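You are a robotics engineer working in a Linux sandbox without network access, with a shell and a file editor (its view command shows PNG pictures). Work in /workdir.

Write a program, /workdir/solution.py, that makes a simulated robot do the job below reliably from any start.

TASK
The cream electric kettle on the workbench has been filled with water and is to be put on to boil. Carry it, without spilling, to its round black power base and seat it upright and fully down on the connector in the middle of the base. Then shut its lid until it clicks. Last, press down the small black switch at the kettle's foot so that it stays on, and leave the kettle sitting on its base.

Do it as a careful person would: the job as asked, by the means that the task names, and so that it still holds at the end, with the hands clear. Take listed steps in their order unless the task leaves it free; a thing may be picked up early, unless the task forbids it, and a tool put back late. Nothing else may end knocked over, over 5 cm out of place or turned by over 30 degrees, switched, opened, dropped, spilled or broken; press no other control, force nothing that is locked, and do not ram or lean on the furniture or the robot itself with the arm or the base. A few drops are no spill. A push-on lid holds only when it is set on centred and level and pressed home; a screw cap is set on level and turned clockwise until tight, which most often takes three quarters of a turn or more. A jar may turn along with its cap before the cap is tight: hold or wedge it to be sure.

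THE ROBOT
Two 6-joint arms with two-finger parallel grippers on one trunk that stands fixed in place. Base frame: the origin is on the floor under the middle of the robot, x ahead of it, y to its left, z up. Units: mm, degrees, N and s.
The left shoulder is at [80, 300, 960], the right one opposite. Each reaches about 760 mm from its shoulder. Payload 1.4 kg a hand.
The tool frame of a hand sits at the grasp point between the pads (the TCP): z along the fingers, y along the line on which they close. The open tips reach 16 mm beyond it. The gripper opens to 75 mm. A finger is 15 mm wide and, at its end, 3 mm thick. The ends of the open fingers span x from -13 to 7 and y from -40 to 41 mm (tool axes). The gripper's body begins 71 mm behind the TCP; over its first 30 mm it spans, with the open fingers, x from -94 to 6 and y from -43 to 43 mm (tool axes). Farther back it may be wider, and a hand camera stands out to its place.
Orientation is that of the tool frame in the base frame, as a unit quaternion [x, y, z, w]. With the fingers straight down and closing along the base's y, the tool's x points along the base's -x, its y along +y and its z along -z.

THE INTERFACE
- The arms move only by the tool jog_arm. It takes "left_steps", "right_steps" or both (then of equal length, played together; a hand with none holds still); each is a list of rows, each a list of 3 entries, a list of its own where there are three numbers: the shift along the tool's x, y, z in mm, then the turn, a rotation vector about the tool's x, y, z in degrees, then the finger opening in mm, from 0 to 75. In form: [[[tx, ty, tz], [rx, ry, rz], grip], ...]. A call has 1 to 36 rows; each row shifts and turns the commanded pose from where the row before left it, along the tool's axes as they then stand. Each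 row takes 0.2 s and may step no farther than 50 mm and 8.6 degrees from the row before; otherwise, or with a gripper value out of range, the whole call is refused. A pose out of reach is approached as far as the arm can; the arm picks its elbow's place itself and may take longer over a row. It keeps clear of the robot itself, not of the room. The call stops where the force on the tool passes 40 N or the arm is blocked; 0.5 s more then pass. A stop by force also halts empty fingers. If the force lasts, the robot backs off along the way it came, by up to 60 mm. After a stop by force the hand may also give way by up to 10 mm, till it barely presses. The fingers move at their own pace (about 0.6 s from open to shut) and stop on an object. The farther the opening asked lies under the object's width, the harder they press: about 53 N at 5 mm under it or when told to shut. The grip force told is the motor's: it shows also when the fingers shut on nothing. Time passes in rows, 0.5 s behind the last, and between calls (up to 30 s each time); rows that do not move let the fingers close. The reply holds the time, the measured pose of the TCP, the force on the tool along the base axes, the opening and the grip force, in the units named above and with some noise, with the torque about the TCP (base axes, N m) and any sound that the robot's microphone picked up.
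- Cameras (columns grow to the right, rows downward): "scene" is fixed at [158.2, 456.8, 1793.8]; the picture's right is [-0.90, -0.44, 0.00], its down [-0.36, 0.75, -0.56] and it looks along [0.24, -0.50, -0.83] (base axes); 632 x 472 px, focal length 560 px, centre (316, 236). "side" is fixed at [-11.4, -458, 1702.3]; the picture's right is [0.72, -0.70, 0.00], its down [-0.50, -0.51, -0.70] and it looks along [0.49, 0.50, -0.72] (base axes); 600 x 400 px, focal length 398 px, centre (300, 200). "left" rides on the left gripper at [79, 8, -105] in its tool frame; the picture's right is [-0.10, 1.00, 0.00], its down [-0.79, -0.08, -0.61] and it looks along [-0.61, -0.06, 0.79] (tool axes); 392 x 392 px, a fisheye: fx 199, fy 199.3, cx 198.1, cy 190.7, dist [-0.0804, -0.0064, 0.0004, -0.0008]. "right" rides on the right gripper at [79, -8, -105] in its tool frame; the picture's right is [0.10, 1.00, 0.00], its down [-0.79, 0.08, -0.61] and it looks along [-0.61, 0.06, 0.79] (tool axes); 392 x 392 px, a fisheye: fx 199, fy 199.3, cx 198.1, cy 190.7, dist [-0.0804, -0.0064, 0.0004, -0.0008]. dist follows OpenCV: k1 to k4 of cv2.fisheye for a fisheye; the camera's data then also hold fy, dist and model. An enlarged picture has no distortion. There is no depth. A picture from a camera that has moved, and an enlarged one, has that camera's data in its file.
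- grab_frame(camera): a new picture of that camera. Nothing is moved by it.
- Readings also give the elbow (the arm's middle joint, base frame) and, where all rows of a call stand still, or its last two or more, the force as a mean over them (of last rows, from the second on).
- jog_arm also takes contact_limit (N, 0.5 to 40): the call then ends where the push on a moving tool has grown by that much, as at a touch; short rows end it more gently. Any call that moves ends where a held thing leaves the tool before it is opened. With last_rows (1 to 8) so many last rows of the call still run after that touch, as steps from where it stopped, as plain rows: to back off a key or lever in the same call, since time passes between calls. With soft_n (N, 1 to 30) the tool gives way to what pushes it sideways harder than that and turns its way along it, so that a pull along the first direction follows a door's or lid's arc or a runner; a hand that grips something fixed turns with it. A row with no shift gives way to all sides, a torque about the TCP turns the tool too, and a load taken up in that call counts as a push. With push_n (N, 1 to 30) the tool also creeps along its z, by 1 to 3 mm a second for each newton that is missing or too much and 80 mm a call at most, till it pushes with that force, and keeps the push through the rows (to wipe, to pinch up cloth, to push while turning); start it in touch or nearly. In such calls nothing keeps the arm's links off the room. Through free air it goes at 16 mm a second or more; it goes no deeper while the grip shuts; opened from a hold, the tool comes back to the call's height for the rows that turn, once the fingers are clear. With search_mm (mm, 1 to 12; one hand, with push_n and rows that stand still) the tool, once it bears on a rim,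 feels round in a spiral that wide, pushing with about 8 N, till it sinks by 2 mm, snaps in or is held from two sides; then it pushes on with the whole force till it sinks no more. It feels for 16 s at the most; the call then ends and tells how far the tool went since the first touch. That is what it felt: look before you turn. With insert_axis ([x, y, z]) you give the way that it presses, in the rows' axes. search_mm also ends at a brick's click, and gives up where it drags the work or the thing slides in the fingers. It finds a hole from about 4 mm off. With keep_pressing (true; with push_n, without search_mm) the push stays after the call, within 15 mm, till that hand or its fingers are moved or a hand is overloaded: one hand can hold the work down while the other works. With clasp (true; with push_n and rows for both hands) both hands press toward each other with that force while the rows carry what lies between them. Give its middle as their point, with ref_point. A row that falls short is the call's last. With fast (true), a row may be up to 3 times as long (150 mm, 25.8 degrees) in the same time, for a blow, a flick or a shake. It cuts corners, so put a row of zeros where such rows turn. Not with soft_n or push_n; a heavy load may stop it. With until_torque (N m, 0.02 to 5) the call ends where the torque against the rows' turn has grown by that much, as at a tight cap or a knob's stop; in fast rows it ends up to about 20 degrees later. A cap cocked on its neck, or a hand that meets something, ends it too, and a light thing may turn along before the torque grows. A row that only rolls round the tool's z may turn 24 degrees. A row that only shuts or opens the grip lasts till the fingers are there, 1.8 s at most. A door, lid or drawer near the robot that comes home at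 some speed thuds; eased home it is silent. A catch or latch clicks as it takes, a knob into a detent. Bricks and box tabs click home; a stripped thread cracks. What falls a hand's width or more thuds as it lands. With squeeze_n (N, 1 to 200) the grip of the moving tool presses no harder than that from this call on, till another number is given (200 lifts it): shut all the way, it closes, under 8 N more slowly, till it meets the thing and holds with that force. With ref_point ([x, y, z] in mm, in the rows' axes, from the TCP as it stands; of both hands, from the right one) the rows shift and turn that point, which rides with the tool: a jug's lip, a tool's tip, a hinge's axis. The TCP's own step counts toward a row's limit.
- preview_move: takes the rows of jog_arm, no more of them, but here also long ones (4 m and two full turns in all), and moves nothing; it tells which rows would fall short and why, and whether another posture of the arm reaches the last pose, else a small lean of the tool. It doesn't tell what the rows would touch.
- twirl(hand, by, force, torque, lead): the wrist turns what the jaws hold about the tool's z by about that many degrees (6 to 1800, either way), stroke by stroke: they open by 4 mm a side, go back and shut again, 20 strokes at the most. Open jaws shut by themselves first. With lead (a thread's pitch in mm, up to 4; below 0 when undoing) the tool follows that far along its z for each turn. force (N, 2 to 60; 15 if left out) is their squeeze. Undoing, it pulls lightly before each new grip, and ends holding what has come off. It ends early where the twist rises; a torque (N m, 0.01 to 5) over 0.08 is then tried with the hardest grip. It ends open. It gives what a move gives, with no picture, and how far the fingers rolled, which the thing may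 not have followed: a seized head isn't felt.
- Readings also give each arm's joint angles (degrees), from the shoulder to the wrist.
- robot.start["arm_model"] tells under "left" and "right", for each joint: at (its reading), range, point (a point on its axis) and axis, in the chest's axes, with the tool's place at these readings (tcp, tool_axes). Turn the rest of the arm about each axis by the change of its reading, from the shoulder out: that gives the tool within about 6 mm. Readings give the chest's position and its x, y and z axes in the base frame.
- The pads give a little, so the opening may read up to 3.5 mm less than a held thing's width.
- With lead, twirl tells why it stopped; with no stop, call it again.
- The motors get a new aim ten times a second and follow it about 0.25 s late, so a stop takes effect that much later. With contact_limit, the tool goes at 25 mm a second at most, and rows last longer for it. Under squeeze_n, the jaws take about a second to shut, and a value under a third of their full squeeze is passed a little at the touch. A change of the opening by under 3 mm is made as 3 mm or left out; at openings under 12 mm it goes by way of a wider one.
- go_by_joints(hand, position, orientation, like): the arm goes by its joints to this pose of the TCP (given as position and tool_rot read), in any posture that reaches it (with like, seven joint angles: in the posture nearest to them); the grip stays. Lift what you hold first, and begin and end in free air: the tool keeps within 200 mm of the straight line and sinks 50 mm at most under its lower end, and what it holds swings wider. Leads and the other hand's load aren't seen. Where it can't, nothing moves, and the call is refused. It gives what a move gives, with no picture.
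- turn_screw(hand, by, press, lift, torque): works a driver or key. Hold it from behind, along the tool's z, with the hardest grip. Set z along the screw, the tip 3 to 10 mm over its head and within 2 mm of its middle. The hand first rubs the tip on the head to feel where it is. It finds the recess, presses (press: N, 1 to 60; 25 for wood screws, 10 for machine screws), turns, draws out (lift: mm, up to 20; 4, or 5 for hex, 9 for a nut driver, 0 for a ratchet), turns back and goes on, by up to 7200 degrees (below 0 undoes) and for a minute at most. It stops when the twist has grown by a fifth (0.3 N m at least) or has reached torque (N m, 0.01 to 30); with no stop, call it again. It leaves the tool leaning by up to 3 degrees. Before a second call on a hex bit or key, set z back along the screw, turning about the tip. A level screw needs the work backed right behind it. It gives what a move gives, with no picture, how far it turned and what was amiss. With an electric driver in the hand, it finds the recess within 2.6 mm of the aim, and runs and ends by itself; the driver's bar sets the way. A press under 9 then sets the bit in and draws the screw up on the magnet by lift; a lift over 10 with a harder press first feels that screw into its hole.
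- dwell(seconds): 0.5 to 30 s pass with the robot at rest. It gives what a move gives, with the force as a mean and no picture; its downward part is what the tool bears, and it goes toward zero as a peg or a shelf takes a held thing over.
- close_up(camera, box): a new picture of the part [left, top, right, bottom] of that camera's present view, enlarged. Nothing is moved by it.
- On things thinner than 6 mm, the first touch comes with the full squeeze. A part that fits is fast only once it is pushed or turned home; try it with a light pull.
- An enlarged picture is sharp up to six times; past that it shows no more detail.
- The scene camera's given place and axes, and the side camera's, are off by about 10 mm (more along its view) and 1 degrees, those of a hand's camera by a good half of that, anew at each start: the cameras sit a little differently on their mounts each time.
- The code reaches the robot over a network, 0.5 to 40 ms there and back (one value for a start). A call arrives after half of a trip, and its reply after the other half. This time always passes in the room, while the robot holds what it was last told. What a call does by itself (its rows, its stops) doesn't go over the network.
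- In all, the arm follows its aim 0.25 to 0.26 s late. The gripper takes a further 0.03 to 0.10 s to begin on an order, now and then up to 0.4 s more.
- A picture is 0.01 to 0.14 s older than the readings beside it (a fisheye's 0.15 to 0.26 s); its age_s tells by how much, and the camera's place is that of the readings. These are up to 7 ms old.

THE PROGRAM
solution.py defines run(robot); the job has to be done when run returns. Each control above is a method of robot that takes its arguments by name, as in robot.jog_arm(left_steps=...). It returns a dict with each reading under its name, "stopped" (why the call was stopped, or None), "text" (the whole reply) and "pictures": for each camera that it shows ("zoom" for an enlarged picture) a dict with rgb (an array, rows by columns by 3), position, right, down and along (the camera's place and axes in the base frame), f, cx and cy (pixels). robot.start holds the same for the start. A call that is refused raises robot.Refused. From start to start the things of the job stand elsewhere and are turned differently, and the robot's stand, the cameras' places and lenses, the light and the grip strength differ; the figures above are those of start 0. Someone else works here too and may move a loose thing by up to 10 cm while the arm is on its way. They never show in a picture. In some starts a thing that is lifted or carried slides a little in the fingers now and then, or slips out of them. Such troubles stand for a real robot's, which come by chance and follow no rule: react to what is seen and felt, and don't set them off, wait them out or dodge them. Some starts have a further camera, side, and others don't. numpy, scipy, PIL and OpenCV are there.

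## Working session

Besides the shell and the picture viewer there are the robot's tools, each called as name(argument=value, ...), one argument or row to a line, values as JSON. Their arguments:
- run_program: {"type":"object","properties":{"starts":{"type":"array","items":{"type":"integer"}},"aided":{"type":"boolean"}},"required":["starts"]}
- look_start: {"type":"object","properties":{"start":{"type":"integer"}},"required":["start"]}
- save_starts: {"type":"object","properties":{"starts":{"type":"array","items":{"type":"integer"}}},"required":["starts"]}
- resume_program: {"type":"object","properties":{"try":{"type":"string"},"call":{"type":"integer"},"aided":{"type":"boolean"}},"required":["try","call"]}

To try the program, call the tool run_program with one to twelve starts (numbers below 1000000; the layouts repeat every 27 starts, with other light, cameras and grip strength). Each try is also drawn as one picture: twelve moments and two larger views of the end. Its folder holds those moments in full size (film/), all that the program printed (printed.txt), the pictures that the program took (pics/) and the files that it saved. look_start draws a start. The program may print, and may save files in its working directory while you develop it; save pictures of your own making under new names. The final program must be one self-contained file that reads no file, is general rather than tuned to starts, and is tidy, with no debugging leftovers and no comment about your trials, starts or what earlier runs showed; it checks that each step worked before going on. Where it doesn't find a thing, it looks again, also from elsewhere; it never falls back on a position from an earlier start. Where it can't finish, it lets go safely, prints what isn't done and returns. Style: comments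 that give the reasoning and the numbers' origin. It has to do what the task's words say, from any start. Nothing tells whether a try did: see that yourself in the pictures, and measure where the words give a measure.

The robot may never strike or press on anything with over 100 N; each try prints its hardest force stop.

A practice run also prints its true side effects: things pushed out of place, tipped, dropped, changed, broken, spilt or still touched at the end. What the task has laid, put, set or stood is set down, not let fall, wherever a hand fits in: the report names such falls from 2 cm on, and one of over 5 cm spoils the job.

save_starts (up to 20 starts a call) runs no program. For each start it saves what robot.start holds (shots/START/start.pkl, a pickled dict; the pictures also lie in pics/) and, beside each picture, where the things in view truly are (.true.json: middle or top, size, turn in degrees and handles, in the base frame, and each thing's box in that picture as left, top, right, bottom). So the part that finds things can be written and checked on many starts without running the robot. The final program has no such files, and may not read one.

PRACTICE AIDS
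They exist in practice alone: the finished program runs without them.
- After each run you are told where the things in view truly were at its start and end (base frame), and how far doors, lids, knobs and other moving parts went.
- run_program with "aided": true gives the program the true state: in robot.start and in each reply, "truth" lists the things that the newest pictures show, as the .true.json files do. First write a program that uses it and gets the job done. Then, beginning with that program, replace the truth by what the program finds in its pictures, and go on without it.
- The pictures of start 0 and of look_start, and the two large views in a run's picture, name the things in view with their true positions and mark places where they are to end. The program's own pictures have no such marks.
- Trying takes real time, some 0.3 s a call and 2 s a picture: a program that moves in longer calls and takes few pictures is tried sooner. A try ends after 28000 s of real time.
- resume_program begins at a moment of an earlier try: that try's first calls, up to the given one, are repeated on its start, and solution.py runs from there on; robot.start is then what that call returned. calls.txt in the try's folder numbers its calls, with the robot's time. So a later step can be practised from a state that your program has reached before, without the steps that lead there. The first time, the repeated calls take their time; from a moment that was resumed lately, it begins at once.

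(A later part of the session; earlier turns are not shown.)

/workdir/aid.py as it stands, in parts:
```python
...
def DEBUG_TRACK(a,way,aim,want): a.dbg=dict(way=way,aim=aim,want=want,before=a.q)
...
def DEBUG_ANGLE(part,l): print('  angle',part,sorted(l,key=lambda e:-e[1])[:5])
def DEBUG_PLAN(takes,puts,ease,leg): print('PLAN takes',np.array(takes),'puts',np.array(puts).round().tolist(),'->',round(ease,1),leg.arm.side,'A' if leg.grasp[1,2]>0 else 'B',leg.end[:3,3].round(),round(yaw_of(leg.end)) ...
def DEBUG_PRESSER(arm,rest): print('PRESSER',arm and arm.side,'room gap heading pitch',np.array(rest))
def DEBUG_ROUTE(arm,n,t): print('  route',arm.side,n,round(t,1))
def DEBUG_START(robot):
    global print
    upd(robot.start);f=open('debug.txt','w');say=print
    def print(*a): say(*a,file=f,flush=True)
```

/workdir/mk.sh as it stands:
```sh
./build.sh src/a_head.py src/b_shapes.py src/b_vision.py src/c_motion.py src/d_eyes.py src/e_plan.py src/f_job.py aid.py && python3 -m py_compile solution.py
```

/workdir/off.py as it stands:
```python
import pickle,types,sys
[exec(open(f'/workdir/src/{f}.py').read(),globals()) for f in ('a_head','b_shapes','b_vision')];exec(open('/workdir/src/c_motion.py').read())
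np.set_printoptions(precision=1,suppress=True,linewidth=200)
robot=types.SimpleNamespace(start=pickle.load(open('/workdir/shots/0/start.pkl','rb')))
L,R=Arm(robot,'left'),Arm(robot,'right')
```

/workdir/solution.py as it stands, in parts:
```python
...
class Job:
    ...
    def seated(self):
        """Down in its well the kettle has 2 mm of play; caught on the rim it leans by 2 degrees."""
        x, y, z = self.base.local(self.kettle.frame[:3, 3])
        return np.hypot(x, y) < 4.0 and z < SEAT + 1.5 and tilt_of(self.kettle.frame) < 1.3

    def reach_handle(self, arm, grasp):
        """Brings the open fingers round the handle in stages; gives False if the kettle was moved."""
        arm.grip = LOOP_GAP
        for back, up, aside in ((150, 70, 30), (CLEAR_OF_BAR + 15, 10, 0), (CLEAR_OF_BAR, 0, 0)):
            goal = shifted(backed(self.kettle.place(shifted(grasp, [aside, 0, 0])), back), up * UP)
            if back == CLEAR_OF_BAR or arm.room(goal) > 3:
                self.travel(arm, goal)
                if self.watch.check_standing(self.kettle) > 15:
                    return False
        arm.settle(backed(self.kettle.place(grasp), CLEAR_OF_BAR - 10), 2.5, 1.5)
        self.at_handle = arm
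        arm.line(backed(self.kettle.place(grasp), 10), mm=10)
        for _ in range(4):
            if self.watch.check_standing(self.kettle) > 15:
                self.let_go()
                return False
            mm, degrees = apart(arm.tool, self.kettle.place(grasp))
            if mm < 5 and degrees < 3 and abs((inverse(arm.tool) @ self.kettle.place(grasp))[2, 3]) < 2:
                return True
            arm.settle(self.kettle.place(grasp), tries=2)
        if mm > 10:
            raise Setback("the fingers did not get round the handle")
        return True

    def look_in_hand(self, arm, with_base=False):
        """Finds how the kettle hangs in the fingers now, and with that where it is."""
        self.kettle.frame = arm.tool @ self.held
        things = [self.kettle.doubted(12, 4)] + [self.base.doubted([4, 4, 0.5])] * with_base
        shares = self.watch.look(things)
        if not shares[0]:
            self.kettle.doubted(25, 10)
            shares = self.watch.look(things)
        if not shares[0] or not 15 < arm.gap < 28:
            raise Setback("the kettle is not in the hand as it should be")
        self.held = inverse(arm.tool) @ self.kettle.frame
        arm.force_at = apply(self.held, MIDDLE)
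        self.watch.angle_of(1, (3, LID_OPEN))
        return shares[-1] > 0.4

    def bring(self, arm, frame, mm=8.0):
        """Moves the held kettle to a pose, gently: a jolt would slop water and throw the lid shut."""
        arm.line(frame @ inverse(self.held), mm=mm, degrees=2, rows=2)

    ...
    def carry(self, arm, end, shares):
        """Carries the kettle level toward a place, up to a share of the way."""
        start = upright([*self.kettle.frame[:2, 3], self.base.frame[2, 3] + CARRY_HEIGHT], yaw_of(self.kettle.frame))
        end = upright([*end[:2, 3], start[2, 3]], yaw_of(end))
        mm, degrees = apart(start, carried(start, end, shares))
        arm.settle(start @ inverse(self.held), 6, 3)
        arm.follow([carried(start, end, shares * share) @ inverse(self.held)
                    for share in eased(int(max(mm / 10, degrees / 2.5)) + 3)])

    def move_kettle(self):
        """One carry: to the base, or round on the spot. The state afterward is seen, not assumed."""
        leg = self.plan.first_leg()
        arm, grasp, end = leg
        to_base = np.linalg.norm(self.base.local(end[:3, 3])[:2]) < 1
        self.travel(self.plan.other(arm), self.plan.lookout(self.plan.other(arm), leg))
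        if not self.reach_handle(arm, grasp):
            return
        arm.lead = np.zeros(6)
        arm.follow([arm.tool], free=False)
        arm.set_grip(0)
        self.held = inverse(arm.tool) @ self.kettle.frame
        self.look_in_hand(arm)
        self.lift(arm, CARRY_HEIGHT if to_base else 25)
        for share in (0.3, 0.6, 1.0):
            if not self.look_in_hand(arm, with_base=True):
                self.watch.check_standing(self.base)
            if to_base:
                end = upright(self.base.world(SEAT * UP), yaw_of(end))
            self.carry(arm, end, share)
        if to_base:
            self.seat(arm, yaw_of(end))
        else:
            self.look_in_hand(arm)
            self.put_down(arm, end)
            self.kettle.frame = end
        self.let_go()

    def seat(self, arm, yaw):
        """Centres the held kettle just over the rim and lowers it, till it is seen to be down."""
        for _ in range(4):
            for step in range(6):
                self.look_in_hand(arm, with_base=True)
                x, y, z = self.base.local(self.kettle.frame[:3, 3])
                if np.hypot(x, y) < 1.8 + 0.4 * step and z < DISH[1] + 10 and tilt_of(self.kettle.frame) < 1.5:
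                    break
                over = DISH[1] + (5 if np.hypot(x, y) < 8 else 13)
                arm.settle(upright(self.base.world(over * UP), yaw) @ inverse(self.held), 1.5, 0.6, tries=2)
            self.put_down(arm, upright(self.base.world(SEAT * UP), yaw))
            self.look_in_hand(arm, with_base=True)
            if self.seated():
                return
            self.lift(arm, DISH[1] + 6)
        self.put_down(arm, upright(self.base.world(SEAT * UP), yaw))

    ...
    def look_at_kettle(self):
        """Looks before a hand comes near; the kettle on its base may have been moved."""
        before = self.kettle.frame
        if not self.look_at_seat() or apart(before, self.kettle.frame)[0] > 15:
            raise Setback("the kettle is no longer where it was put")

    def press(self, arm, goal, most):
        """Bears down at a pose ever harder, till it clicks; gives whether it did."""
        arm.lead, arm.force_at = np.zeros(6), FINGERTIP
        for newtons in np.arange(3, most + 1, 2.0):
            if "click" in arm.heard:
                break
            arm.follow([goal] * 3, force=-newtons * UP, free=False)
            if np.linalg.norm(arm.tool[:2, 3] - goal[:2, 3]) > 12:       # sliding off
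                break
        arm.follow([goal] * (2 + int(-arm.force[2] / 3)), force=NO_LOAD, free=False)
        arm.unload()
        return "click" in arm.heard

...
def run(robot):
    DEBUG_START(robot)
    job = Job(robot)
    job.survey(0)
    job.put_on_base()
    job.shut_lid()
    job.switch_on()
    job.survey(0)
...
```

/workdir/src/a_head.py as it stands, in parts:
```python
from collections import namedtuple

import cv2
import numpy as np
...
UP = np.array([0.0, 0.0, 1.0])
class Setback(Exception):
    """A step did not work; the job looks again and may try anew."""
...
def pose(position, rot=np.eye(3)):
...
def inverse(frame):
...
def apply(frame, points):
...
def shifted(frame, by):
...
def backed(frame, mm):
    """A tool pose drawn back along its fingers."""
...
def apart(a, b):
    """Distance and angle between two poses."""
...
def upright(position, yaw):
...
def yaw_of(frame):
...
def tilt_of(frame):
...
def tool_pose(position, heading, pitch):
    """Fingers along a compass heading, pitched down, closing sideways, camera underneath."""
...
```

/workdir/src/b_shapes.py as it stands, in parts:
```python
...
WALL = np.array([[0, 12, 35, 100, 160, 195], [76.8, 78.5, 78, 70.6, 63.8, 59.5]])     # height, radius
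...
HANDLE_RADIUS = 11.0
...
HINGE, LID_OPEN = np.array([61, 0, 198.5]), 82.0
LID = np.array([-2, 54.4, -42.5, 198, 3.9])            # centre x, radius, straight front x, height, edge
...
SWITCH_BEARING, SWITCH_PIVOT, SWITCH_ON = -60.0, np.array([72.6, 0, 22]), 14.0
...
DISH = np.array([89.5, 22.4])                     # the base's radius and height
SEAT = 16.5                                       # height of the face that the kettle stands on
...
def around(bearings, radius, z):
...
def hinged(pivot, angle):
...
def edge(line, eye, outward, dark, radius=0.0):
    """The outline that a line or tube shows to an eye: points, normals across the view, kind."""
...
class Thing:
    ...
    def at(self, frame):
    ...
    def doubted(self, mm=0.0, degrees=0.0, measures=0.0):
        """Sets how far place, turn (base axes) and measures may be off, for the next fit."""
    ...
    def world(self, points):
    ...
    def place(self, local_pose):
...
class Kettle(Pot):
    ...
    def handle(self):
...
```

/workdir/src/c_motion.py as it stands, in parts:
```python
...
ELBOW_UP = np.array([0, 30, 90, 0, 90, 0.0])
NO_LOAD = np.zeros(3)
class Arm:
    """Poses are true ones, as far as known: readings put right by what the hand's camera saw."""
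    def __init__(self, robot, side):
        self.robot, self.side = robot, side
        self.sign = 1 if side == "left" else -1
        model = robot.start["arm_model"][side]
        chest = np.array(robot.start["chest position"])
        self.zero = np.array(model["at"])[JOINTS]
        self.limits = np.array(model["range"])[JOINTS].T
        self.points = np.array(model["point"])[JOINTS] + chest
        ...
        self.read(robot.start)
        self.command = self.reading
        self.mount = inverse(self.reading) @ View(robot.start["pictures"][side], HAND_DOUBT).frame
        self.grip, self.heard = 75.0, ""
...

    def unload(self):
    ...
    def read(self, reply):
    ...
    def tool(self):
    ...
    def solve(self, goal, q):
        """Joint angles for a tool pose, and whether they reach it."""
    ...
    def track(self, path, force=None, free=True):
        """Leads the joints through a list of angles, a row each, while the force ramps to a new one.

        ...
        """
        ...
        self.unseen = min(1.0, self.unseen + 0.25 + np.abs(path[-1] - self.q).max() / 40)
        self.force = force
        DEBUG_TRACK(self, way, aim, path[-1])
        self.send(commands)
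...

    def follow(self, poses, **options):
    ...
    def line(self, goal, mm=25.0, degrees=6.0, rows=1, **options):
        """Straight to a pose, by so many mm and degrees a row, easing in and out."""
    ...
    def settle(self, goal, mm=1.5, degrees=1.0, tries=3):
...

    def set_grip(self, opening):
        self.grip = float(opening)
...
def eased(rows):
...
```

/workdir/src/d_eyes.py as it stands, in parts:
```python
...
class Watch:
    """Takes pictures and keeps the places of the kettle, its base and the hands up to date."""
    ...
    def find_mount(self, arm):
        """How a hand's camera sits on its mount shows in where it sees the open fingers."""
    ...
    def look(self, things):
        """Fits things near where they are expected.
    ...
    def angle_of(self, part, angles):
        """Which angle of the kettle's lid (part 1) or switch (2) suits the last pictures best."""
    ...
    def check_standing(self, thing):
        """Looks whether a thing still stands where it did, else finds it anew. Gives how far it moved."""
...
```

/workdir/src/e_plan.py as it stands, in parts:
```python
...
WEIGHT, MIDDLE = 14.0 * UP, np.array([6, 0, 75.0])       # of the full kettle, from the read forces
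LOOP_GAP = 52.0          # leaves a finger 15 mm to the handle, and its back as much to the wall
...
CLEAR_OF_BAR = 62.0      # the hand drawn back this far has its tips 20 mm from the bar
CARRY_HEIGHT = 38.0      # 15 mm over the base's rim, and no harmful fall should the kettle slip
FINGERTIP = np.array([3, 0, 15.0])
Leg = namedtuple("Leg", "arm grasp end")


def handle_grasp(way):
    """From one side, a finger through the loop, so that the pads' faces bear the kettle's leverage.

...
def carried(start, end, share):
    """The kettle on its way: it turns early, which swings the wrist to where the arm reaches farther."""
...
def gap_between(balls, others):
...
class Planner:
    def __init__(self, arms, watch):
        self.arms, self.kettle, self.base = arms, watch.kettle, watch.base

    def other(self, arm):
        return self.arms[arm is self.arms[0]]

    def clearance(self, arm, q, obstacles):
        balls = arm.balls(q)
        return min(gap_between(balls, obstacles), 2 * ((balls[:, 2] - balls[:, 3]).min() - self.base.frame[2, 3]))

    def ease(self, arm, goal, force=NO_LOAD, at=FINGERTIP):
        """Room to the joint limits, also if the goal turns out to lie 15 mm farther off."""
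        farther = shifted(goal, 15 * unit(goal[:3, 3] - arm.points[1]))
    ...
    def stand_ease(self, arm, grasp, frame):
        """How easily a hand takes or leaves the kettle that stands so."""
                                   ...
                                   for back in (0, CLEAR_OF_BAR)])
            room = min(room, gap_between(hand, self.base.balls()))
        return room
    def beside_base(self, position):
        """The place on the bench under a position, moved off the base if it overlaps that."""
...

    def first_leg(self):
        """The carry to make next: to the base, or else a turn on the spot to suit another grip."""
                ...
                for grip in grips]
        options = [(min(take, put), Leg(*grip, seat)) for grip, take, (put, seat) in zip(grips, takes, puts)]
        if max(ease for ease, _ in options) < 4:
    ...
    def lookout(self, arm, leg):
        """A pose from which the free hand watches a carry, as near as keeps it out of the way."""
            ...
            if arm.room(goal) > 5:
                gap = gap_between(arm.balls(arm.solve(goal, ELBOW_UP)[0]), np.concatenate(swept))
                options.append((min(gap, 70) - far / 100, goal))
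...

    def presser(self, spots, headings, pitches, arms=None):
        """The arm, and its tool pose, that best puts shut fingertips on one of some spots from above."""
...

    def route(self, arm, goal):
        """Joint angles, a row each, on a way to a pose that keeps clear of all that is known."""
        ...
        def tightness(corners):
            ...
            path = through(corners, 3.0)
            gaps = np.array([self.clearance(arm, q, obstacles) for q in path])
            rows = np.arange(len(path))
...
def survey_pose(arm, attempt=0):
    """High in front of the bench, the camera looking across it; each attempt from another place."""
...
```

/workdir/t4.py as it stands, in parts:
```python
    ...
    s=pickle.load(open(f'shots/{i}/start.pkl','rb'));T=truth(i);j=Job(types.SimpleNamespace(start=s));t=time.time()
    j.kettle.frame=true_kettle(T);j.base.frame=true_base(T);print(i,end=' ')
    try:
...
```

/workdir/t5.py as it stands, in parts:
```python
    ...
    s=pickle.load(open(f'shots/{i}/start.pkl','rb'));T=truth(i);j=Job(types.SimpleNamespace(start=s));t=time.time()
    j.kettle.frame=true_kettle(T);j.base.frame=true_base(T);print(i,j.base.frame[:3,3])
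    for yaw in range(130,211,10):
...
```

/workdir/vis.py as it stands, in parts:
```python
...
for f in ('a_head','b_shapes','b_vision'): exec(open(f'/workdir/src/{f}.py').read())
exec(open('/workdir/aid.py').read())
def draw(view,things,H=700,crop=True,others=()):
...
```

View /workdir/v/a.png

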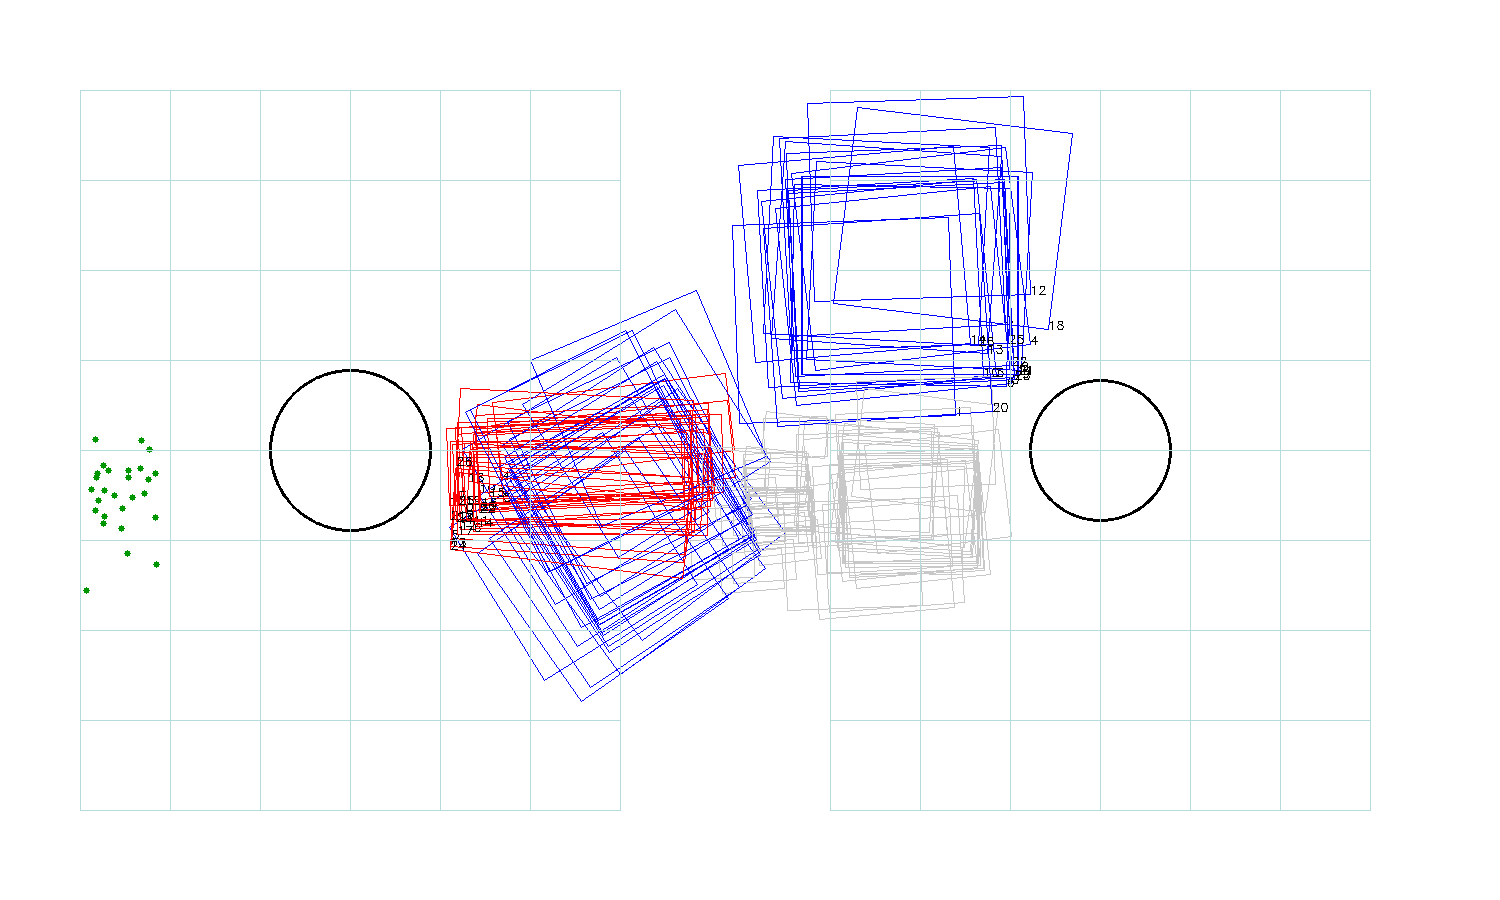

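```bash
cd /workdir && python3 - <<'E'
import re
s=open('src/e_plan.py').read()
s=s.replace('''Leg = namedtuple("Leg", "arm grasp end")
''','''Leg = namedtuple("Leg", "arm grasp end")
# Where to press, in the kettle's frame, and from which headings and pitches the fingers may come.
ON_LID = np.array([[-22, 28, 204.0], [-22, -28, 204.0]]), range(135, 226, 15), (15, 25, 35, 45)     # beside the knob
ON_SWITCH = [around(SWITCH_BEARING, 112, 25.5)], range(45, 196, 15), (30, 40, 50)                   # mid-paddle
''')
s=s.replace('''        self.arms, self.kettle, self.base = arms, watch.kettle, watch.base

''','''        self.arms, self.kettle, self.base = arms, watch.kettle, watch.base
        # The bench is free between the two things and in front of them. Outside, a radio stands next
        # to the base and a vacuum former behind the kettle: these are the corners of their room.
        self.corners = np.array([self.base.frame[:3, 3] + [-115, -108, 200],
                                 self.kettle.frame[:3, 3] + [25, 55, 140]])

    def gap_to_neighbours(self, balls):
        outside = np.maximum(0, (balls[:, None, :3] - self.corners) * [[-1, 1, 1], [-1, -1, 1]])
        return (np.linalg.norm(outside, axis=2) - balls[:, 3:]).min()

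''')
s=s.replace('''    def clearance(self, arm, q, obstacles):
        balls = arm.balls(q)
        return min(gap_between(balls, obstacles), 2 * ((balls[:, 2] - balls[:, 3]).min() - self.base.frame[2, 3]))
''','''    def clearance(self, balls, obstacles):
        """The least gap to anything; that to the bench counts double, as its height is well known."""
        return min(gap_between(balls, obstacles), self.gap_to_neighbours(balls),
                   2 * ((balls[:, 2] - balls[:, 3]).min() - self.base.frame[2, 3]))
''')
s=s.replace("room = min(room, gap_between(hand, self.base.balls()))","room = min(room, gap_between(hand, self.base.balls()), self.gap_to_neighbours(hand))")
s=s.replace("gaps = np.array([self.clearance(arm, q, obstacles) for q in path])","gaps = np.array([self.clearance(arm.balls(q), obstacles) for q in path])")
s=s.replace("gap = gap_between(arm.balls(arm.solve(goal, ELBOW_UP)[0]), np.concatenate(swept))","gap = self.clearance(arm.balls(arm.solve(goal, ELBOW_UP)[0]), np.concatenate(swept))")
a=s.index("    def presser(");b=s.index("    def route(")
s=s[:a]+'''    def presser(self, spots, headings, pitches):
        """The arm, and its pose in the kettle's frame, that best puts shut fingertips on a spot."""
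        shut, options = self.kettle.at(self.kettle.frame), []
        shut.measures[1] = 0
        obstacles = np.r_[shut.balls(), self.base.balls()]
        # A rolled hand has its camera out of the way, but presses less with the fingers' stiff edge.
        for arm, heading, pitch, roll in product(self.arms, headings, pitches, (0, -45, 45)):
            # Of two spots take that on the hand's own side, so that the knob isn't under the fingers.
            spot = min(spots, key=lambda spot: spot @ around(heading, 1, 0))
            local = tool_pose(spot, heading, pitch) @ upright([0, 0, 0], roll) @ pose(-FINGERTIP)
            goal = self.kettle.place(local)
            room = self.ease(arm, goal, -25 * UP)
            if room > 0:
                room = min(room, 4 + arm.room(shifted(backed(goal, 70), 35 * UP)))
                balls = arm.balls(arm.solve(goal, ELBOW_UP)[0], 0)
                gap = self.clearance(balls[np.linalg.norm(balls[:, :3] - goal[:3, 3], axis=1) > 40], obstacles)
                options.append((min(room, gap, 22) + (room + gap) / 50 - abs(roll) / 15, arm, local, room, gap, heading, pitch, roll))
        ease, arm, local, *rest = max(options, key=lambda option: option[0], default=(0, None, None))
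        DEBUG_PRESSER(arm, rest)
        if ease <= 0:
            raise Setback("neither arm can reach the place to press")
        return arm, local

'''+s[b:]
open('src/e_plan.py','w').write(s)
s=open('src/a_head.py').read()
s=s.replace("from collections import namedtuple\n","from collections import namedtuple\nfrom itertools import product\n")
open('src/a_head.py','w').write(s)
s=open('t5.py').read()
s=s.replace("print(i,j.base","j.plan=Planner(j.arms,j.watch);print(i,j.base")
s=re.sub(r"for args in .*:","for args in (ON_LID,ON_SWITCH):",s)
open('t5.py','w').write(s)
E
./mk.sh; time python3 t5.py 10 3 5; python3 -c "
exec(open('off.py').read());print(L.limits)"
```

```text
10 [ 686. -153.  866.]
    130 [-1. -1. -1. 33.] right [ 25.  16. 225.  25.   0.] None []
    140 [-1. -1. -1. 32.] right [ 26.  16. 225.  25.   0.] None []
    150 [-1. -1. -1. 18.] right [ 23.  16. 225.  25.   0.] left [ 28.  33. 165.  30.  45.]
    160 [ -1.  -1.  -1. -10.] right [ 20.  13. 210.  25.   0.] right [ 46.  23. 195.  30.   0.]
    170 [ -1.  -1.  -1. -37.] right [ 35.  12. 225.  15.  45.] right [ 47.  32. 180.  30.   0.]
    180 [-1. -1. -1. -1.] right [ 40.   9. 210.  15.  45.] right [ 58.  32. 180.  30.   0.]
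    190 [-1. -1. -1. -1.] right [ 37.   5. 165.  15.   0.] right [ 64.  32. 180.  30.   0.]
    200 [-1. -1. -1. -1.] right [ 16.   9. 150.  15. -45.] right [ 67.  32. 180.  30.   0.]
    210 [-1. -1. -3. -1.] right [ 27.   9. 135.  15.   0.] right [ 65.  32. 180.  30.   0.]
3 [ 678. -136.  852.]
    130 [-1. -1. -1. 30.] right [ 30.  16. 225.  25.   0.] None []
    140 [-1. -1. -1. 29.] right [ 31.  16. 225.  25.   0.] left [ 23.  20. 195.  30. -45.]
    150 [-1. -1. -1. 18.] right [ 30.  16. 225.  25.   0.] left [ 35.  32. 180.  30.   0.]
    160 [ -1.  -1.  -1. -10.] right [ 24.  14. 195.  25.   0.] left [ 46.  32. 165.  30.   0.]
    170 [ -1.  -1.  -1. -37.] right [ 25.  14. 195.  25.   0.] left [ 51.  32. 165.  30.   0.]
    180 [26. -1. -1. -7.] right [ 22.  14. 195.  25.   0.] right [ 60.  32. 180.  30.   0.]
    190 [37. -1. -1. -1.] right [ 27.   9. 210.  15.  45.] right [ 66.  32. 180.  30.   0.]
    200 [31. -1. -1. -1.] right [ 28.   9. 150.  15. -45.] right [ 68.  32. 180.  30.   0.]
    210 [ 4. -1. -7. -1.] right [ 23.  14. 165.  25.   0.] right [ 64.  32. 165.  30.   0.]
5 [610. -71. 865.]
    130 [-1. -4. -1. 30.] right [ 33.  16. 225.  25.   0.] left [ 51.  31. 180.  30.   0.]
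    140 [-1. -1. -1. 28.] right [ 35.  16. 225.  25.   0.] left [ 59.  32. 180.  30.   0.]
    150 [-1. -1. -1. 18.] right [ 36.  16. 225.  25.   0.] left [ 64.  32. 180.  30.   0.]
    160 [ -8.  -1.  -1. -10.] right [ 30.  14. 195.  25.   0.] left [ 66.  32. 180.  30.   0.]
    170 [  9.  -1.  -1. -37.] right [ 33.  14. 195.  25.   0.] left [ 68.  32. 165.  30.   0.]
    180 [ 22.  -1.  -1. -40.] right [ 33.  14. 195.  25.   0.] left [ 67.  32. 135.  30.   0.]
    190 [36. -1. -1. -1.] right [ 30.  13. 210.  25.  45.] left [ 65.  32. 120.  30.   0.]
    200 [31. -1. -1. -1.] right [ 26.  14. 165.  25.   0.] left [ 63.  32. 105.  30.   0.]
    210 [ 4. -1. -1. -1.] right [ 31.  14. 165.  25.   0.] left [ 64.  32. 135.  30.   0.]
[[-148.  -88.    2.  -88.    2. -118.]
 [ 173.  118.  175.   88.  178.  118.]]
real	0m44.004s
user	0m42.208s
sys	0m0.154s
```

```bash
cd /workdir && python3 - <<'E'
s=open('src/e_plan.py').read()
a=s.index("    def first_leg(");b=s.index("        options = [(min(take, put)")
s=s[:a]+'''    def best_seat(self, arm, grasp):
        """How easily a hand can put the kettle on the base, and turned how.

        The handle ends toward the robot: the bench is free there, and lid and switch are in reach.
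        """
        seats = [upright(self.base.world(SEAT * UP), yaw) for yaw in (185, 195, 175, 205, 165, 155, 150, 140)]
        return max(((self.stand_ease(arm, grasp, seat), seat) for seat in seats), key=lambda put: min(put[0], 15))

    def first_leg(self):
        """The carry to make next: to the base, or else a turn on the spot to suit another grip."""
        grips = [(arm, handle_grasp(way)) for arm in self.arms for way in (1, -1)]
        here = upright(self.kettle.frame[:3, 3], yaw_of(self.kettle.frame))
        takes = [self.stand_ease(*grip, here) for grip in grips]
        puts = [self.best_seat(*grip) for grip in grips]
'''+s[b:]
open('src/e_plan.py','w').write(s)

s=open('src/c_motion.py').read()
s=s.replace('''        self.command = self.reading
        self.mount =''','''        self.command, self.goal = self.reading, self.q
        self.mount =''')
s=s.replace('''        self.force = force
        DEBUG_TRACK''','''        self.force, self.goal = force, path[-1]
        DEBUG_TRACK''')
s=s.replace('''                self.command = self.reading
                self.unload()''','''                self.command, self.goal = self.reading, self.q
                self.unload()''')
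s=s.replace('''    def set_grip(self''','''    def relax(self):
        """Takes the force off little by little, so that nothing springs or falls."""
        self.lead = np.zeros(6)
        self.track([self.goal] * (2 + int(np.linalg.norm(self.force) / 1.5)), force=NO_LOAD, free=False)
        self.unload()

    def set_grip(self''')
open('src/c_motion.py','w').write(s)
E
cat > src/f_job.py <<'E'


# ---------------------------------------------------------------- the job

STEPS = "seating the kettle on its base", "shutting the lid", "switching the kettle on"


class Job:
    def __init__(self, robot):
        self.arms = Arm(robot, "left"), Arm(robot, "right")
        self.watch = Watch(robot, self.arms)
        self.kettle, self.base = self.watch.kettle, self.watch.base
        self.plan = None                         # made once the things have been found
        self.held = None                         # the kettle's pose in the tool frame while it is held
        self.taken_from = None
        self.at_handle = None                    # the arm that has a finger in the handle
        self.latched = False
        self.steps_done = 0

    def travel(self, arm, goal):
        arm.track(self.plan.route(arm, goal))

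    def stand_back(self, attempt):
        for arm in self.arms:
            if self.plan:
                self.travel(arm, survey_pose(arm, attempt))
            else:
                if arm.tool[2, 3] < 1000:        # the hands begin just over the bench
                    arm.line(shifted(arm.tool, [-20, 0, 110]))
                arm.line(survey_pose(arm, attempt))
                self.watch.find_mount(arm)

    def survey(self, attempt):
        self.stand_back(attempt)
        if not (self.plan and self.look_at_both()):
            self.watch.survey()
        self.plan = self.plan or Planner(self.arms, self.watch)
        self.take_stock()

    def look_at_both(self):
        return min(self.watch.look([self.kettle.doubted(8, 3), self.base.doubted([5, 5, 0.5])])) > 0.3

    def seated(self):
        """Down in its well the kettle has 2 mm of play; caught on the rim it leans by 2 degrees."""
        x, y, z = self.base.local(self.kettle.frame[:3, 3])
        return np.hypot(x, y) < 5.0 and z < SEAT + 2.5 and tilt_of(self.kettle.frame) < 1.5

    def take_stock(self):
        """How many of the steps the latest pictures show to be done. Unlatched, the lid rests at 3 degrees."""
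        lid = self.watch.angle_of(1, [0, 3, *range(10, 91, 8)])
        switch = self.watch.angle_of(2, (-2, 0, 2, SWITCH_ON - 2, SWITCH_ON, SWITCH_ON + 2))
        self.latched &= lid <= 3
        self.steps_done = [self.seated(), self.latched, switch > SWITCH_ON / 2, False].index(False)

    def work(self):
        for _ in range(4):
            if self.steps_done == 0:
                self.move_kettle()
        if self.steps_done == 1:
            self.shut_lid()
        if self.steps_done == 2:
            self.switch_on()

    # ------------------------------------------------------------ onto the base

    def reach_handle(self, arm, grasp):
        """Brings the open fingers round the handle in stages; gives False if the kettle was moved."""
        arm.grip = LOOP_GAP
        for back, up, aside in ((150, 70, 30), (CLEAR_OF_BAR + 15, 10, 0), (CLEAR_OF_BAR, 0, 0)):
            goal = shifted(backed(self.kettle.place(shifted(grasp, [aside, 0, 0])), back), up * UP)
            if back == CLEAR_OF_BAR or self.plan.free_at(arm, goal):
                self.travel(arm, goal)
                if self.watch.check_standing(self.kettle) > 15:
                    return False
        arm.settle(backed(self.kettle.place(grasp), CLEAR_OF_BAR - 10), 2.5, 1.5)
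        self.at_handle = arm
        arm.line(backed(self.kettle.place(grasp), 10), mm=10)
        for _ in range(4):
            if self.watch.check_standing(self.kettle) > 15:
                self.let_go()
                return False
            mm, degrees = apart(arm.tool, self.kettle.place(grasp))
            if mm < 5 and degrees < 3 and abs((inverse(arm.tool) @ self.kettle.place(grasp))[2, 3]) < 2:
                return True
            arm.settle(self.kettle.place(grasp), tries=2)
        if mm > 10:
            raise Setback("the fingers did not get round the handle")
        return True

    def look_in_hand(self, arm):
        """Finds how the kettle hangs in the fingers now, and where the base is."""
        for doubt in ((12, 4), (25, 10)):
            self.kettle.frame = arm.tool @ self.held
            shares = self.watch.look([self.kettle.doubted(*doubt), self.base.doubted([4, 4, 0.5])])
            if shares[0] > 0.3:
                break
        if not shares[0] or not self.gripping(arm):
            raise Setback("the kettle is not in the hand as it should be")
        self.held = inverse(arm.tool) @ self.kettle.frame
        arm.force_at = apply(self.held, MIDDLE)
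        self.watch.angle_of(1, (3, LID_OPEN))
        if shares[1] < 0.4:
            self.watch.check_standing(self.base)

    def gripping(self, arm):
        return self.held is not None and arm.gap > 1.3 * HANDLE_RADIUS

    def over_base(self):
        return np.linalg.norm(self.base.local(self.kettle.frame[:3, 3])[:2]) < DISH[0] + WALL[1].max() + 8

    def level(self, height):
        """The kettle upright over its present place, so high above the bench."""
        return upright([*self.kettle.frame[:2, 3], self.base.frame[2, 3] + height], yaw_of(self.kettle.frame))

    def bring(self, arm, frame, mm):
        """Moves the held kettle to a pose, gently: a jolt would slop water and throw the lid shut."""
        arm.line(frame @ inverse(self.held), mm=mm, degrees=2, rows=2)

    def lift(self, arm, height):
        arm.unload()
        arm.force_at = apply(self.held, MIDDLE)
        arm.breakaway = arm.breakaway * [1, 1.5, 1.4, 1.5, 1.5, 1]       # friction grows with the load
        arm.follow([arm.tool] * 10, force=WEIGHT, free=False)
        self.bring(arm, self.level(height), mm=6)
        arm.settle(self.level(height) @ inverse(self.held), 5, 2)

    def carry(self, arm, end, shares):
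        """Carries the kettle level toward a place, up to a share of the way."""
        start = self.level(CARRY_HEIGHT)
        end = upright([*end[:2, 3], start[2, 3]], yaw_of(end))
        mm, degrees = apart(start, carried(start, end, shares))
        arm.settle(start @ inverse(self.held), 6, 3)
        arm.follow([carried(start, end, shares * share) @ inverse(self.held)
                    for share in eased(int(max(mm / 10, degrees / 2.5)) + 3)])

    def put_down(self, arm, frame):
        self.bring(arm, shifted(frame, -4 * UP), mm=4)
        arm.relax()
        self.kettle.frame = frame

    def let_go(self):
        arm = self.at_handle
        arm.set_grip(LOOP_GAP)
        self.held = None
        arm.line(backed(arm.tool, CLEAR_OF_BAR), mm=10)
        self.at_handle = None

    def seat(self, arm, yaw):
        """Centres the held kettle just over the rim and lowers it, till it is seen to be down."""
        for attempt in range(4):
            if attempt:
                self.lift(arm, DISH[1] + 6)
            for step in range(6):
                self.look_in_hand(arm)
                x, y, z = self.base.local(self.kettle.frame[:3, 3])
                if np.hypot(x, y) < 1.8 + 0.4 * step and z < DISH[1] + 10 and tilt_of(self.kettle.frame) < 1.5:
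                    break
                over = DISH[1] + (5 if np.hypot(x, y) < 8 else 13)
                arm.settle(upright(self.base.world(over * UP), yaw) @ inverse(self.held), 1.5, 0.6, tries=2)
            self.put_down(arm, upright(self.base.world(SEAT * UP), yaw))
            self.look_in_hand(arm)
            if self.seated():
                return

    def move_kettle(self):
        """One carry: to the base, or round on the spot. The state afterward is seen, not assumed."""
        leg = self.plan.first_leg()
        arm, grasp, end = leg
        to_base = np.linalg.norm(self.base.local(end[:3, 3])[:2]) < 1
        self.travel(self.plan.other(arm), self.plan.lookout(self.plan.other(arm), leg))
        if not self.reach_handle(arm, grasp):
            return
        arm.lead = np.zeros(6)
        arm.follow([arm.tool], free=False)
        arm.set_grip(0)
        self.held, self.taken_from = inverse(arm.tool) @ self.kettle.frame, self.kettle.frame
        self.look_in_hand(arm)
        self.lift(arm, CARRY_HEIGHT)
        for share in (0.3, 0.6, 1.0):
            self.look_in_hand(arm)
            slid = inverse(self.held @ grasp)
            if (slid[2, 3] < -9 or apart(slid, np.eye(4))[1] > 15) and not self.over_base():
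                raise Setback("the kettle has slid in the fingers")
            if to_base:
                ease, end = self.plan.best_seat(arm, grasp)
                if ease <= 0:
                    raise Setback("the base is no longer in this hand's reach")
            self.carry(arm, end, share)
        if to_base:
            self.seat(arm, yaw_of(end))
        else:
            self.look_in_hand(arm)
            self.put_down(arm, end)
        self.let_go()
        self.look_at_kettle()

    def free_hands(self):
        """After a setback: sets down what is held, eases off any push and draws out of the handle."""
        arm = self.at_handle
        if arm and self.gripping(arm):
            with suppress(Setback):
                self.look_in_hand(arm)
            self.kettle.frame = arm.tool @ self.held
            with suppress(Setback):
                if self.over_base() and not self.seated():
                    if not arm.force.any():
                        self.lift(arm, CARRY_HEIGHT)
                    back = upright(self.plan.beside_base(self.taken_from[:3, 3]), yaw_of(self.taken_from))
                    self.carry(arm, back, 1.0)
                    self.kettle.frame = back
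                if arm.force.any() and not self.over_base():
                    self.put_down(arm, self.level(0))
        for each in self.arms:
            if each.force.any():
                each.relax()
        if arm:
            self.let_go()

    # ------------------------------------------------------------ lid and switch

    def look_at_kettle(self):
        before = self.kettle.frame
        if not self.look_at_both() or apart(before, self.kettle.frame)[0] > 15:
            self.steps_done = 0
            raise Setback("the kettle is no longer where it was put")
        self.take_stock()

    def press(self, arm, goal, most):
        """Bears down at a pose ever harder, till it clicks; gives whether it did."""
        arm.lead, arm.force_at = np.zeros(6), FINGERTIP
        for newtons in np.arange(3, most + 1, 2.0):
            if "click" in arm.heard:
                break
            arm.follow([goal] * 3, force=-newtons * UP, free=False)
            x, y, z = apply(arm.tool, FINGERTIP) - apply(goal, FINGERTIP)
            if np.hypot(x, y) > 12 or z < -12:   # it slides off, or nothing bears it
                break
        arm.relax()
        return "click" in arm.heard

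    def clear_for(self, arm):
        other = self.plan.other(arm)
        if gap_between(other.balls(), self.kettle.balls()) < 200:
            self.travel(other, survey_pose(other))
        arm.grip, arm.heard = 0.0, ""

    def shut_lid(self):
        """Leads the lid down by its top, then presses its front edge till the catch takes."""
        arm, press = self.plan.presser(*ON_LID)
        spot, angle = apply(press, FINGERTIP), self.kettle.measures[1]

        def on_lid(angle):
            return self.kettle.place(shifted(press, apply(hinged(HINGE, angle), spot) - spot))

        self.clear_for(arm)
        outward = self.kettle.frame[:3, :3] @ hinged(HINGE, angle)[:3, 2]
        self.travel(arm, shifted(on_lid(angle), 50 * outward))
        self.look_at_kettle()
        if angle > 16:
            arm.line(shifted(on_lid(angle), 12 * outward), mm=10)
            arm.follow([on_lid(each) for each in np.linspace(angle + 8, 16, 3 + int(angle / 4))])
            self.look_at_kettle()
        arm.settle(on_lid(12), 4, 2, tries=2)
        clicked = self.press(arm, on_lid(2), 35)
        arm.line(shifted(backed(on_lid(0), 40), 45 * UP), mm=12)
        self.latched = clicked
        self.look_at_kettle()
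        if not clicked and self.kettle.measures[1] == 0:         # pressed hard and flush: it had caught before
            self.latched = True
            self.take_stock()

    def switch_on(self):
        arm, press = self.plan.presser(*ON_SWITCH)
        self.clear_for(arm)
        self.travel(arm, shifted(backed(self.kettle.place(press), 50), 25 * UP))
        for over in (18, 8):
            self.look_at_kettle()
            arm.settle(shifted(self.kettle.place(press), over * UP), 2, 2)
        self.press(arm, self.kettle.place(press), 31)            # more would tip the kettle
        arm.line(shifted(backed(self.kettle.place(press), 30), 25 * UP), mm=12)


def run(robot):
    job = Job(robot)
    for attempt in range(ATTEMPTS + 1):
        try:
            job.free_hands()
            job.survey(attempt)
            if job.steps_done == len(STEPS):
                print("The kettle sits on its base, shut and switched on.")
                return
            if attempt < ATTEMPTS:
                job.work()
        except (Setback, robot.Refused) as trouble:
            print(f"Setback: {trouble}")
    print("Not done:", ", ".join(STEPS[job.steps_done:]))
E
python3 - <<'E'
s=open('/workdir/src/f_job.py').read()
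s=s.replace('''"switching the kettle on"
''','''"switching the kettle on"
ATTEMPTS = 8
''').replace("    job = Job(robot)\n","    DEBUG_START(robot)\n    job = Job(robot)\n")
open('/workdir/src/f_job.py','w').write(s)
s=open('/workdir/src/a_head.py').read()
s=s.replace("from itertools","from contextlib import suppress\nfrom itertools")
open('/workdir/src/a_head.py','w').write(s)
s=open('/workdir/src/e_plan.py').read()
s=s.replace('''    def ease(self''','''    def free_at(self, arm, goal):
        return arm.room(goal) > 3 and self.gap_to_neighbours(arm.balls(arm.solve(goal, ELBOW_UP)[0])) > 10

    def ease(self''')
open('/workdir/src/e_plan.py','w').write(s)
s=open('/workdir/aid.py').read()
s=s.replace("    def print(*a): say(*a,file=f,flush=True)","""    def print(*a):
        say(*a,file=f,flush=True)
        if str(a[0]).startswith(('Setback','Not done','The kettle')): say(*a)""")
s=s.replace("[:5])\ndef DEBUG_PLAN","[:3])\ndef DEBUG_PLAN")
open('/workdir/aid.py','w').write(s)
s=open('/workdir/t4.py').read()
s=s.replace("print(i,end=' ')","j.plan=Planner(j.arms,j.watch);print(i,end=' ')")
import re
s=re.sub(r"j.plan.presser\(LID.*","j.plan.presser(*ON_LID);j.plan.presser(*ON_SWITCH)",s)
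open('/workdir/t4.py','w').write(s)
E
cd /workdir && ./mk.sh && (python3 t4.py $(seq 0 13) > /tmp/a.txt & python3 t4.py $(seq 14 26) > /tmp/b.txt; wait; cat /tmp/a.txt /tmp/b.txt | sed -e 's/puts .* ->/->/' -e 's/  */ /g' | paste -sd' ' | sed 's/\([0-9]* PLAN\)/\n\1/g')
```

```text
0 PLAN takes [31.4 -1. 24. -1. ] -> 31.4 left A [ 588. -180. 880.] -175  look [ 317. -308. 1114.] right [ 20. 21. 195. 35. 0.] left [ 65. 32. 135. 30. 0.] 1.8s 
1 PLAN takes [12.1 -1. -1. 15.8] -> 15.8 right B [ 597. -229. 870.] 150  look [ 348. 84. 1104.] right [ 25. 23. 225. 35. 0.] left [ 46. 32. 165. 30. 0.] 1.8s 
2 PLAN takes [43.1 -1. 39.9 -1. ] -> 33.9 left A [ 655. -137. 870.] -175  look [ 386. -269. 1104.] right [ 30. 10. 195. 25. 0.] right [ 65. 32. 180. 30. 0.] 1.7s 
3 PLAN takes [35.9 -1. 29.9 -1. ] -> 32.7 left A [ 678. -136. 868.] -175  look [ 407. -265. 1104.] right [ 14. 10. 195. 25. 0.] right [ 63. 32. 180. 30. 0.] 1.7s 
4 PLAN takes [44.3 -1. 38.7 -1. ] -> 27.7 left A [673. -84. 884.] -175  look [ 412. -232. 1120.] right [ 36. 9. 210. 15. 45.] left [ 61. 32. 150. 30. 0.] 1.7s 
5 PLAN takes [-0.6 -1. -1. 30.7] -> 17.6 right B [610. -71. 882.] 150  look [ 280. 235. 1116.] right [ 36. 16. 225. 25. 0.] left [ 64. 32. 180. 30. 0.] 1.7s 
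6 PLAN takes [-0.9 -1. -1. 27.4] -> 17.6 right B [ 634. -167. 886.] 150  look [ 325. 160. 1120.] right [ 35. 16. 225. 25. 0.] left [ 49. 32. 180. 30. 0.] 1.7s 
7 PLAN takes [ 1.7 -1. -1. 24.4] -> 17.6 right B [ 676. -177. 876.] 150  look [ 358. 141. 1110.] right [ 30. 16. 225. 25. 0.] right [ 33. 23. 195. 30. 0.] 1.7s 
8 PLAN takes [47.9 -1. 27.4 -1. ] -> 19.6 left A [ 623. -227. 872.] -175  look [ 340. -327. 1108.] right [ 35. 14. 165. 25. 0.] right [ 60. 30. 180. 40. 0.] 1.7s 
9 PLAN takes [44.7 -1. 28.3 -1. ] -> 43.7 left A [ 586. -195. 886.] -175  look [ 312. -317. 1120.] right [ 18. 21. 195. 35. 0.] left [ 62. 32. 135. 30. 0.] 1.9s 
10 PLAN takes [-1.4 -1. -1. 25.3] -> 17.6 right B [ 686. -153. 882.] 150  look [ 395. 122. 1118.] right [ 23. 16. 225. 25. 0.] left [ 28. 33. 165. 30. 45.] 1.6s 
11 PLAN takes [38.7 -1. 23.6 -1. ] -> 38.7 left A [ 596. -199. 872.] -175  look [ 320. -317. 1108.] right [ 21. 21. 195. 35. 0.] left [ 63. 32. 135. 30. 0.] 1.7s 
12 PLAN takes [-1. -1. 39. -1.] -> 14.4 right A [435. 69. 865.] -90 
13 PLAN takes [13.5 -1. -1. 18.1] -> 17.6 right B [ 585. -199. 872.] 150  look [ 301. 150. 1106.] right [ 26. 23. 225. 35. 0.] left [ 55. 32. 180. 30. 0.] 1.7s 
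14 PLAN takes [-1.5 -1. -1. 22.6] -> 17.6 right B [613. -96. 868.] 150  look [ 254. 252. 1102.] right [ 20. 23. 225. 35. 0.] left [ 63. 32. 180. 30. 0.] 1.7s 
15 PLAN takes [43.9 -1. 29.6 -1. ] -> 38.5 left A [ 606. -155. 878.] -175  look [ 338. -290. 1112.] right [ 15. 21. 195. 35. 0.] left [ 65. 32. 135. 30. 0.] 1.7s 
16 PLAN takes [22.9 -1. -1. 0.5] -> 22.9 left A [647. -75. 884.] -175  look [ 391. -231. 1118.] right [ 22. 10. 195. 25. 0.] left [ 66. 32. 150. 30. 0.] 1.6s 
17 PLAN takes [40.4 -1. 25.1 -1. ] -> 33.4 left A [ 613. -220. 878.] -175  look [ 332. -325. 1112.] right [ 14. 21. 195. 35. 0.] right [ 59. 30. 180. 40. 0.] 1.6s 
18 PLAN takes [16.5 -1. -1. -1. ] -> 16.5 left A [ 500. -245. 866.] -175  look [ 330. -280. 1180.] right [ 30. 22. 165. 35. 0.] left [ 70. 32. 120. 30. 0.] 1.8s 
19 PLAN takes [41.2 -1. 28.9 -1. ] -> 39.7 left A [ 613. -172. 878.] -175  look [ 341. -299. 1114.] right [ 31. 14. 165. 25. 0.] left [ 63. 32. 135. 30. 0.] 1.7s 
20 PLAN takes [18.3 -1. -1. -1. ] -> 18.3 left A [ 592. -146. 868.] -175  look [ 327. -288. 1104.] right [ 22. 21. 195. 35. 0.] left [ 70. 32. 135. 30. 0.] 1.7s 
21 PLAN takes [43.7 -1. 33.2 -1. ] -> 38.0 left A [ 618. -158. 884.] -175  look [ 348. -289. 1118.] right [ 26. 14. 165. 25. 0.] right [ 63. 32. 180. 30. 0.] 1.7s 
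22 PLAN takes [39.5 -1. 25.9 -1. ] -> 39.5 left A [ 624. -186. 880.] -175  look [ 348. -305. 1114.] right [ 30. 14. 165. 25. 0.] right [ 60. 32. 180. 30. 0.] 1.7s 
23 PLAN takes [36.3 -1. 25.3 -1. ] -> 36.3 left A [ 613. -208. 880.] -175  look [ 334. -319. 1116.] right [ 33. 14. 165. 25. 0.] left [ 58. 32. 135. 30. 0.] 1.7s 
24 PLAN takes [39.8 -1. 38.3 -1. ] -> 35.5 left A [ 650. -151. 872.] -175  look [ 379. -279. 1106.] right [ 31. 10. 195. 25. 0.] right [ 66. 32. 180. 30. 0.] 1.7s 
25 PLAN takes [31.8 -1. 23. -1. ] -> 31.8 left A [ 607. -225. 882.] -175  look [ 326. -329. 1116.] right [ 15. 21. 195. 35. 0.] right [ 59. 30. 180. 40. 0.] 1.7s 
26 PLAN takes [23.1 -1. -1. 7.8] -> 23.1 left A [ 529. -186. 872.] -175  look [ 263. -325. 1108.] right [ 24. 22. 165. 35. 0.] left [ 67. 32. 150. 30. 0.] 1.8s
```

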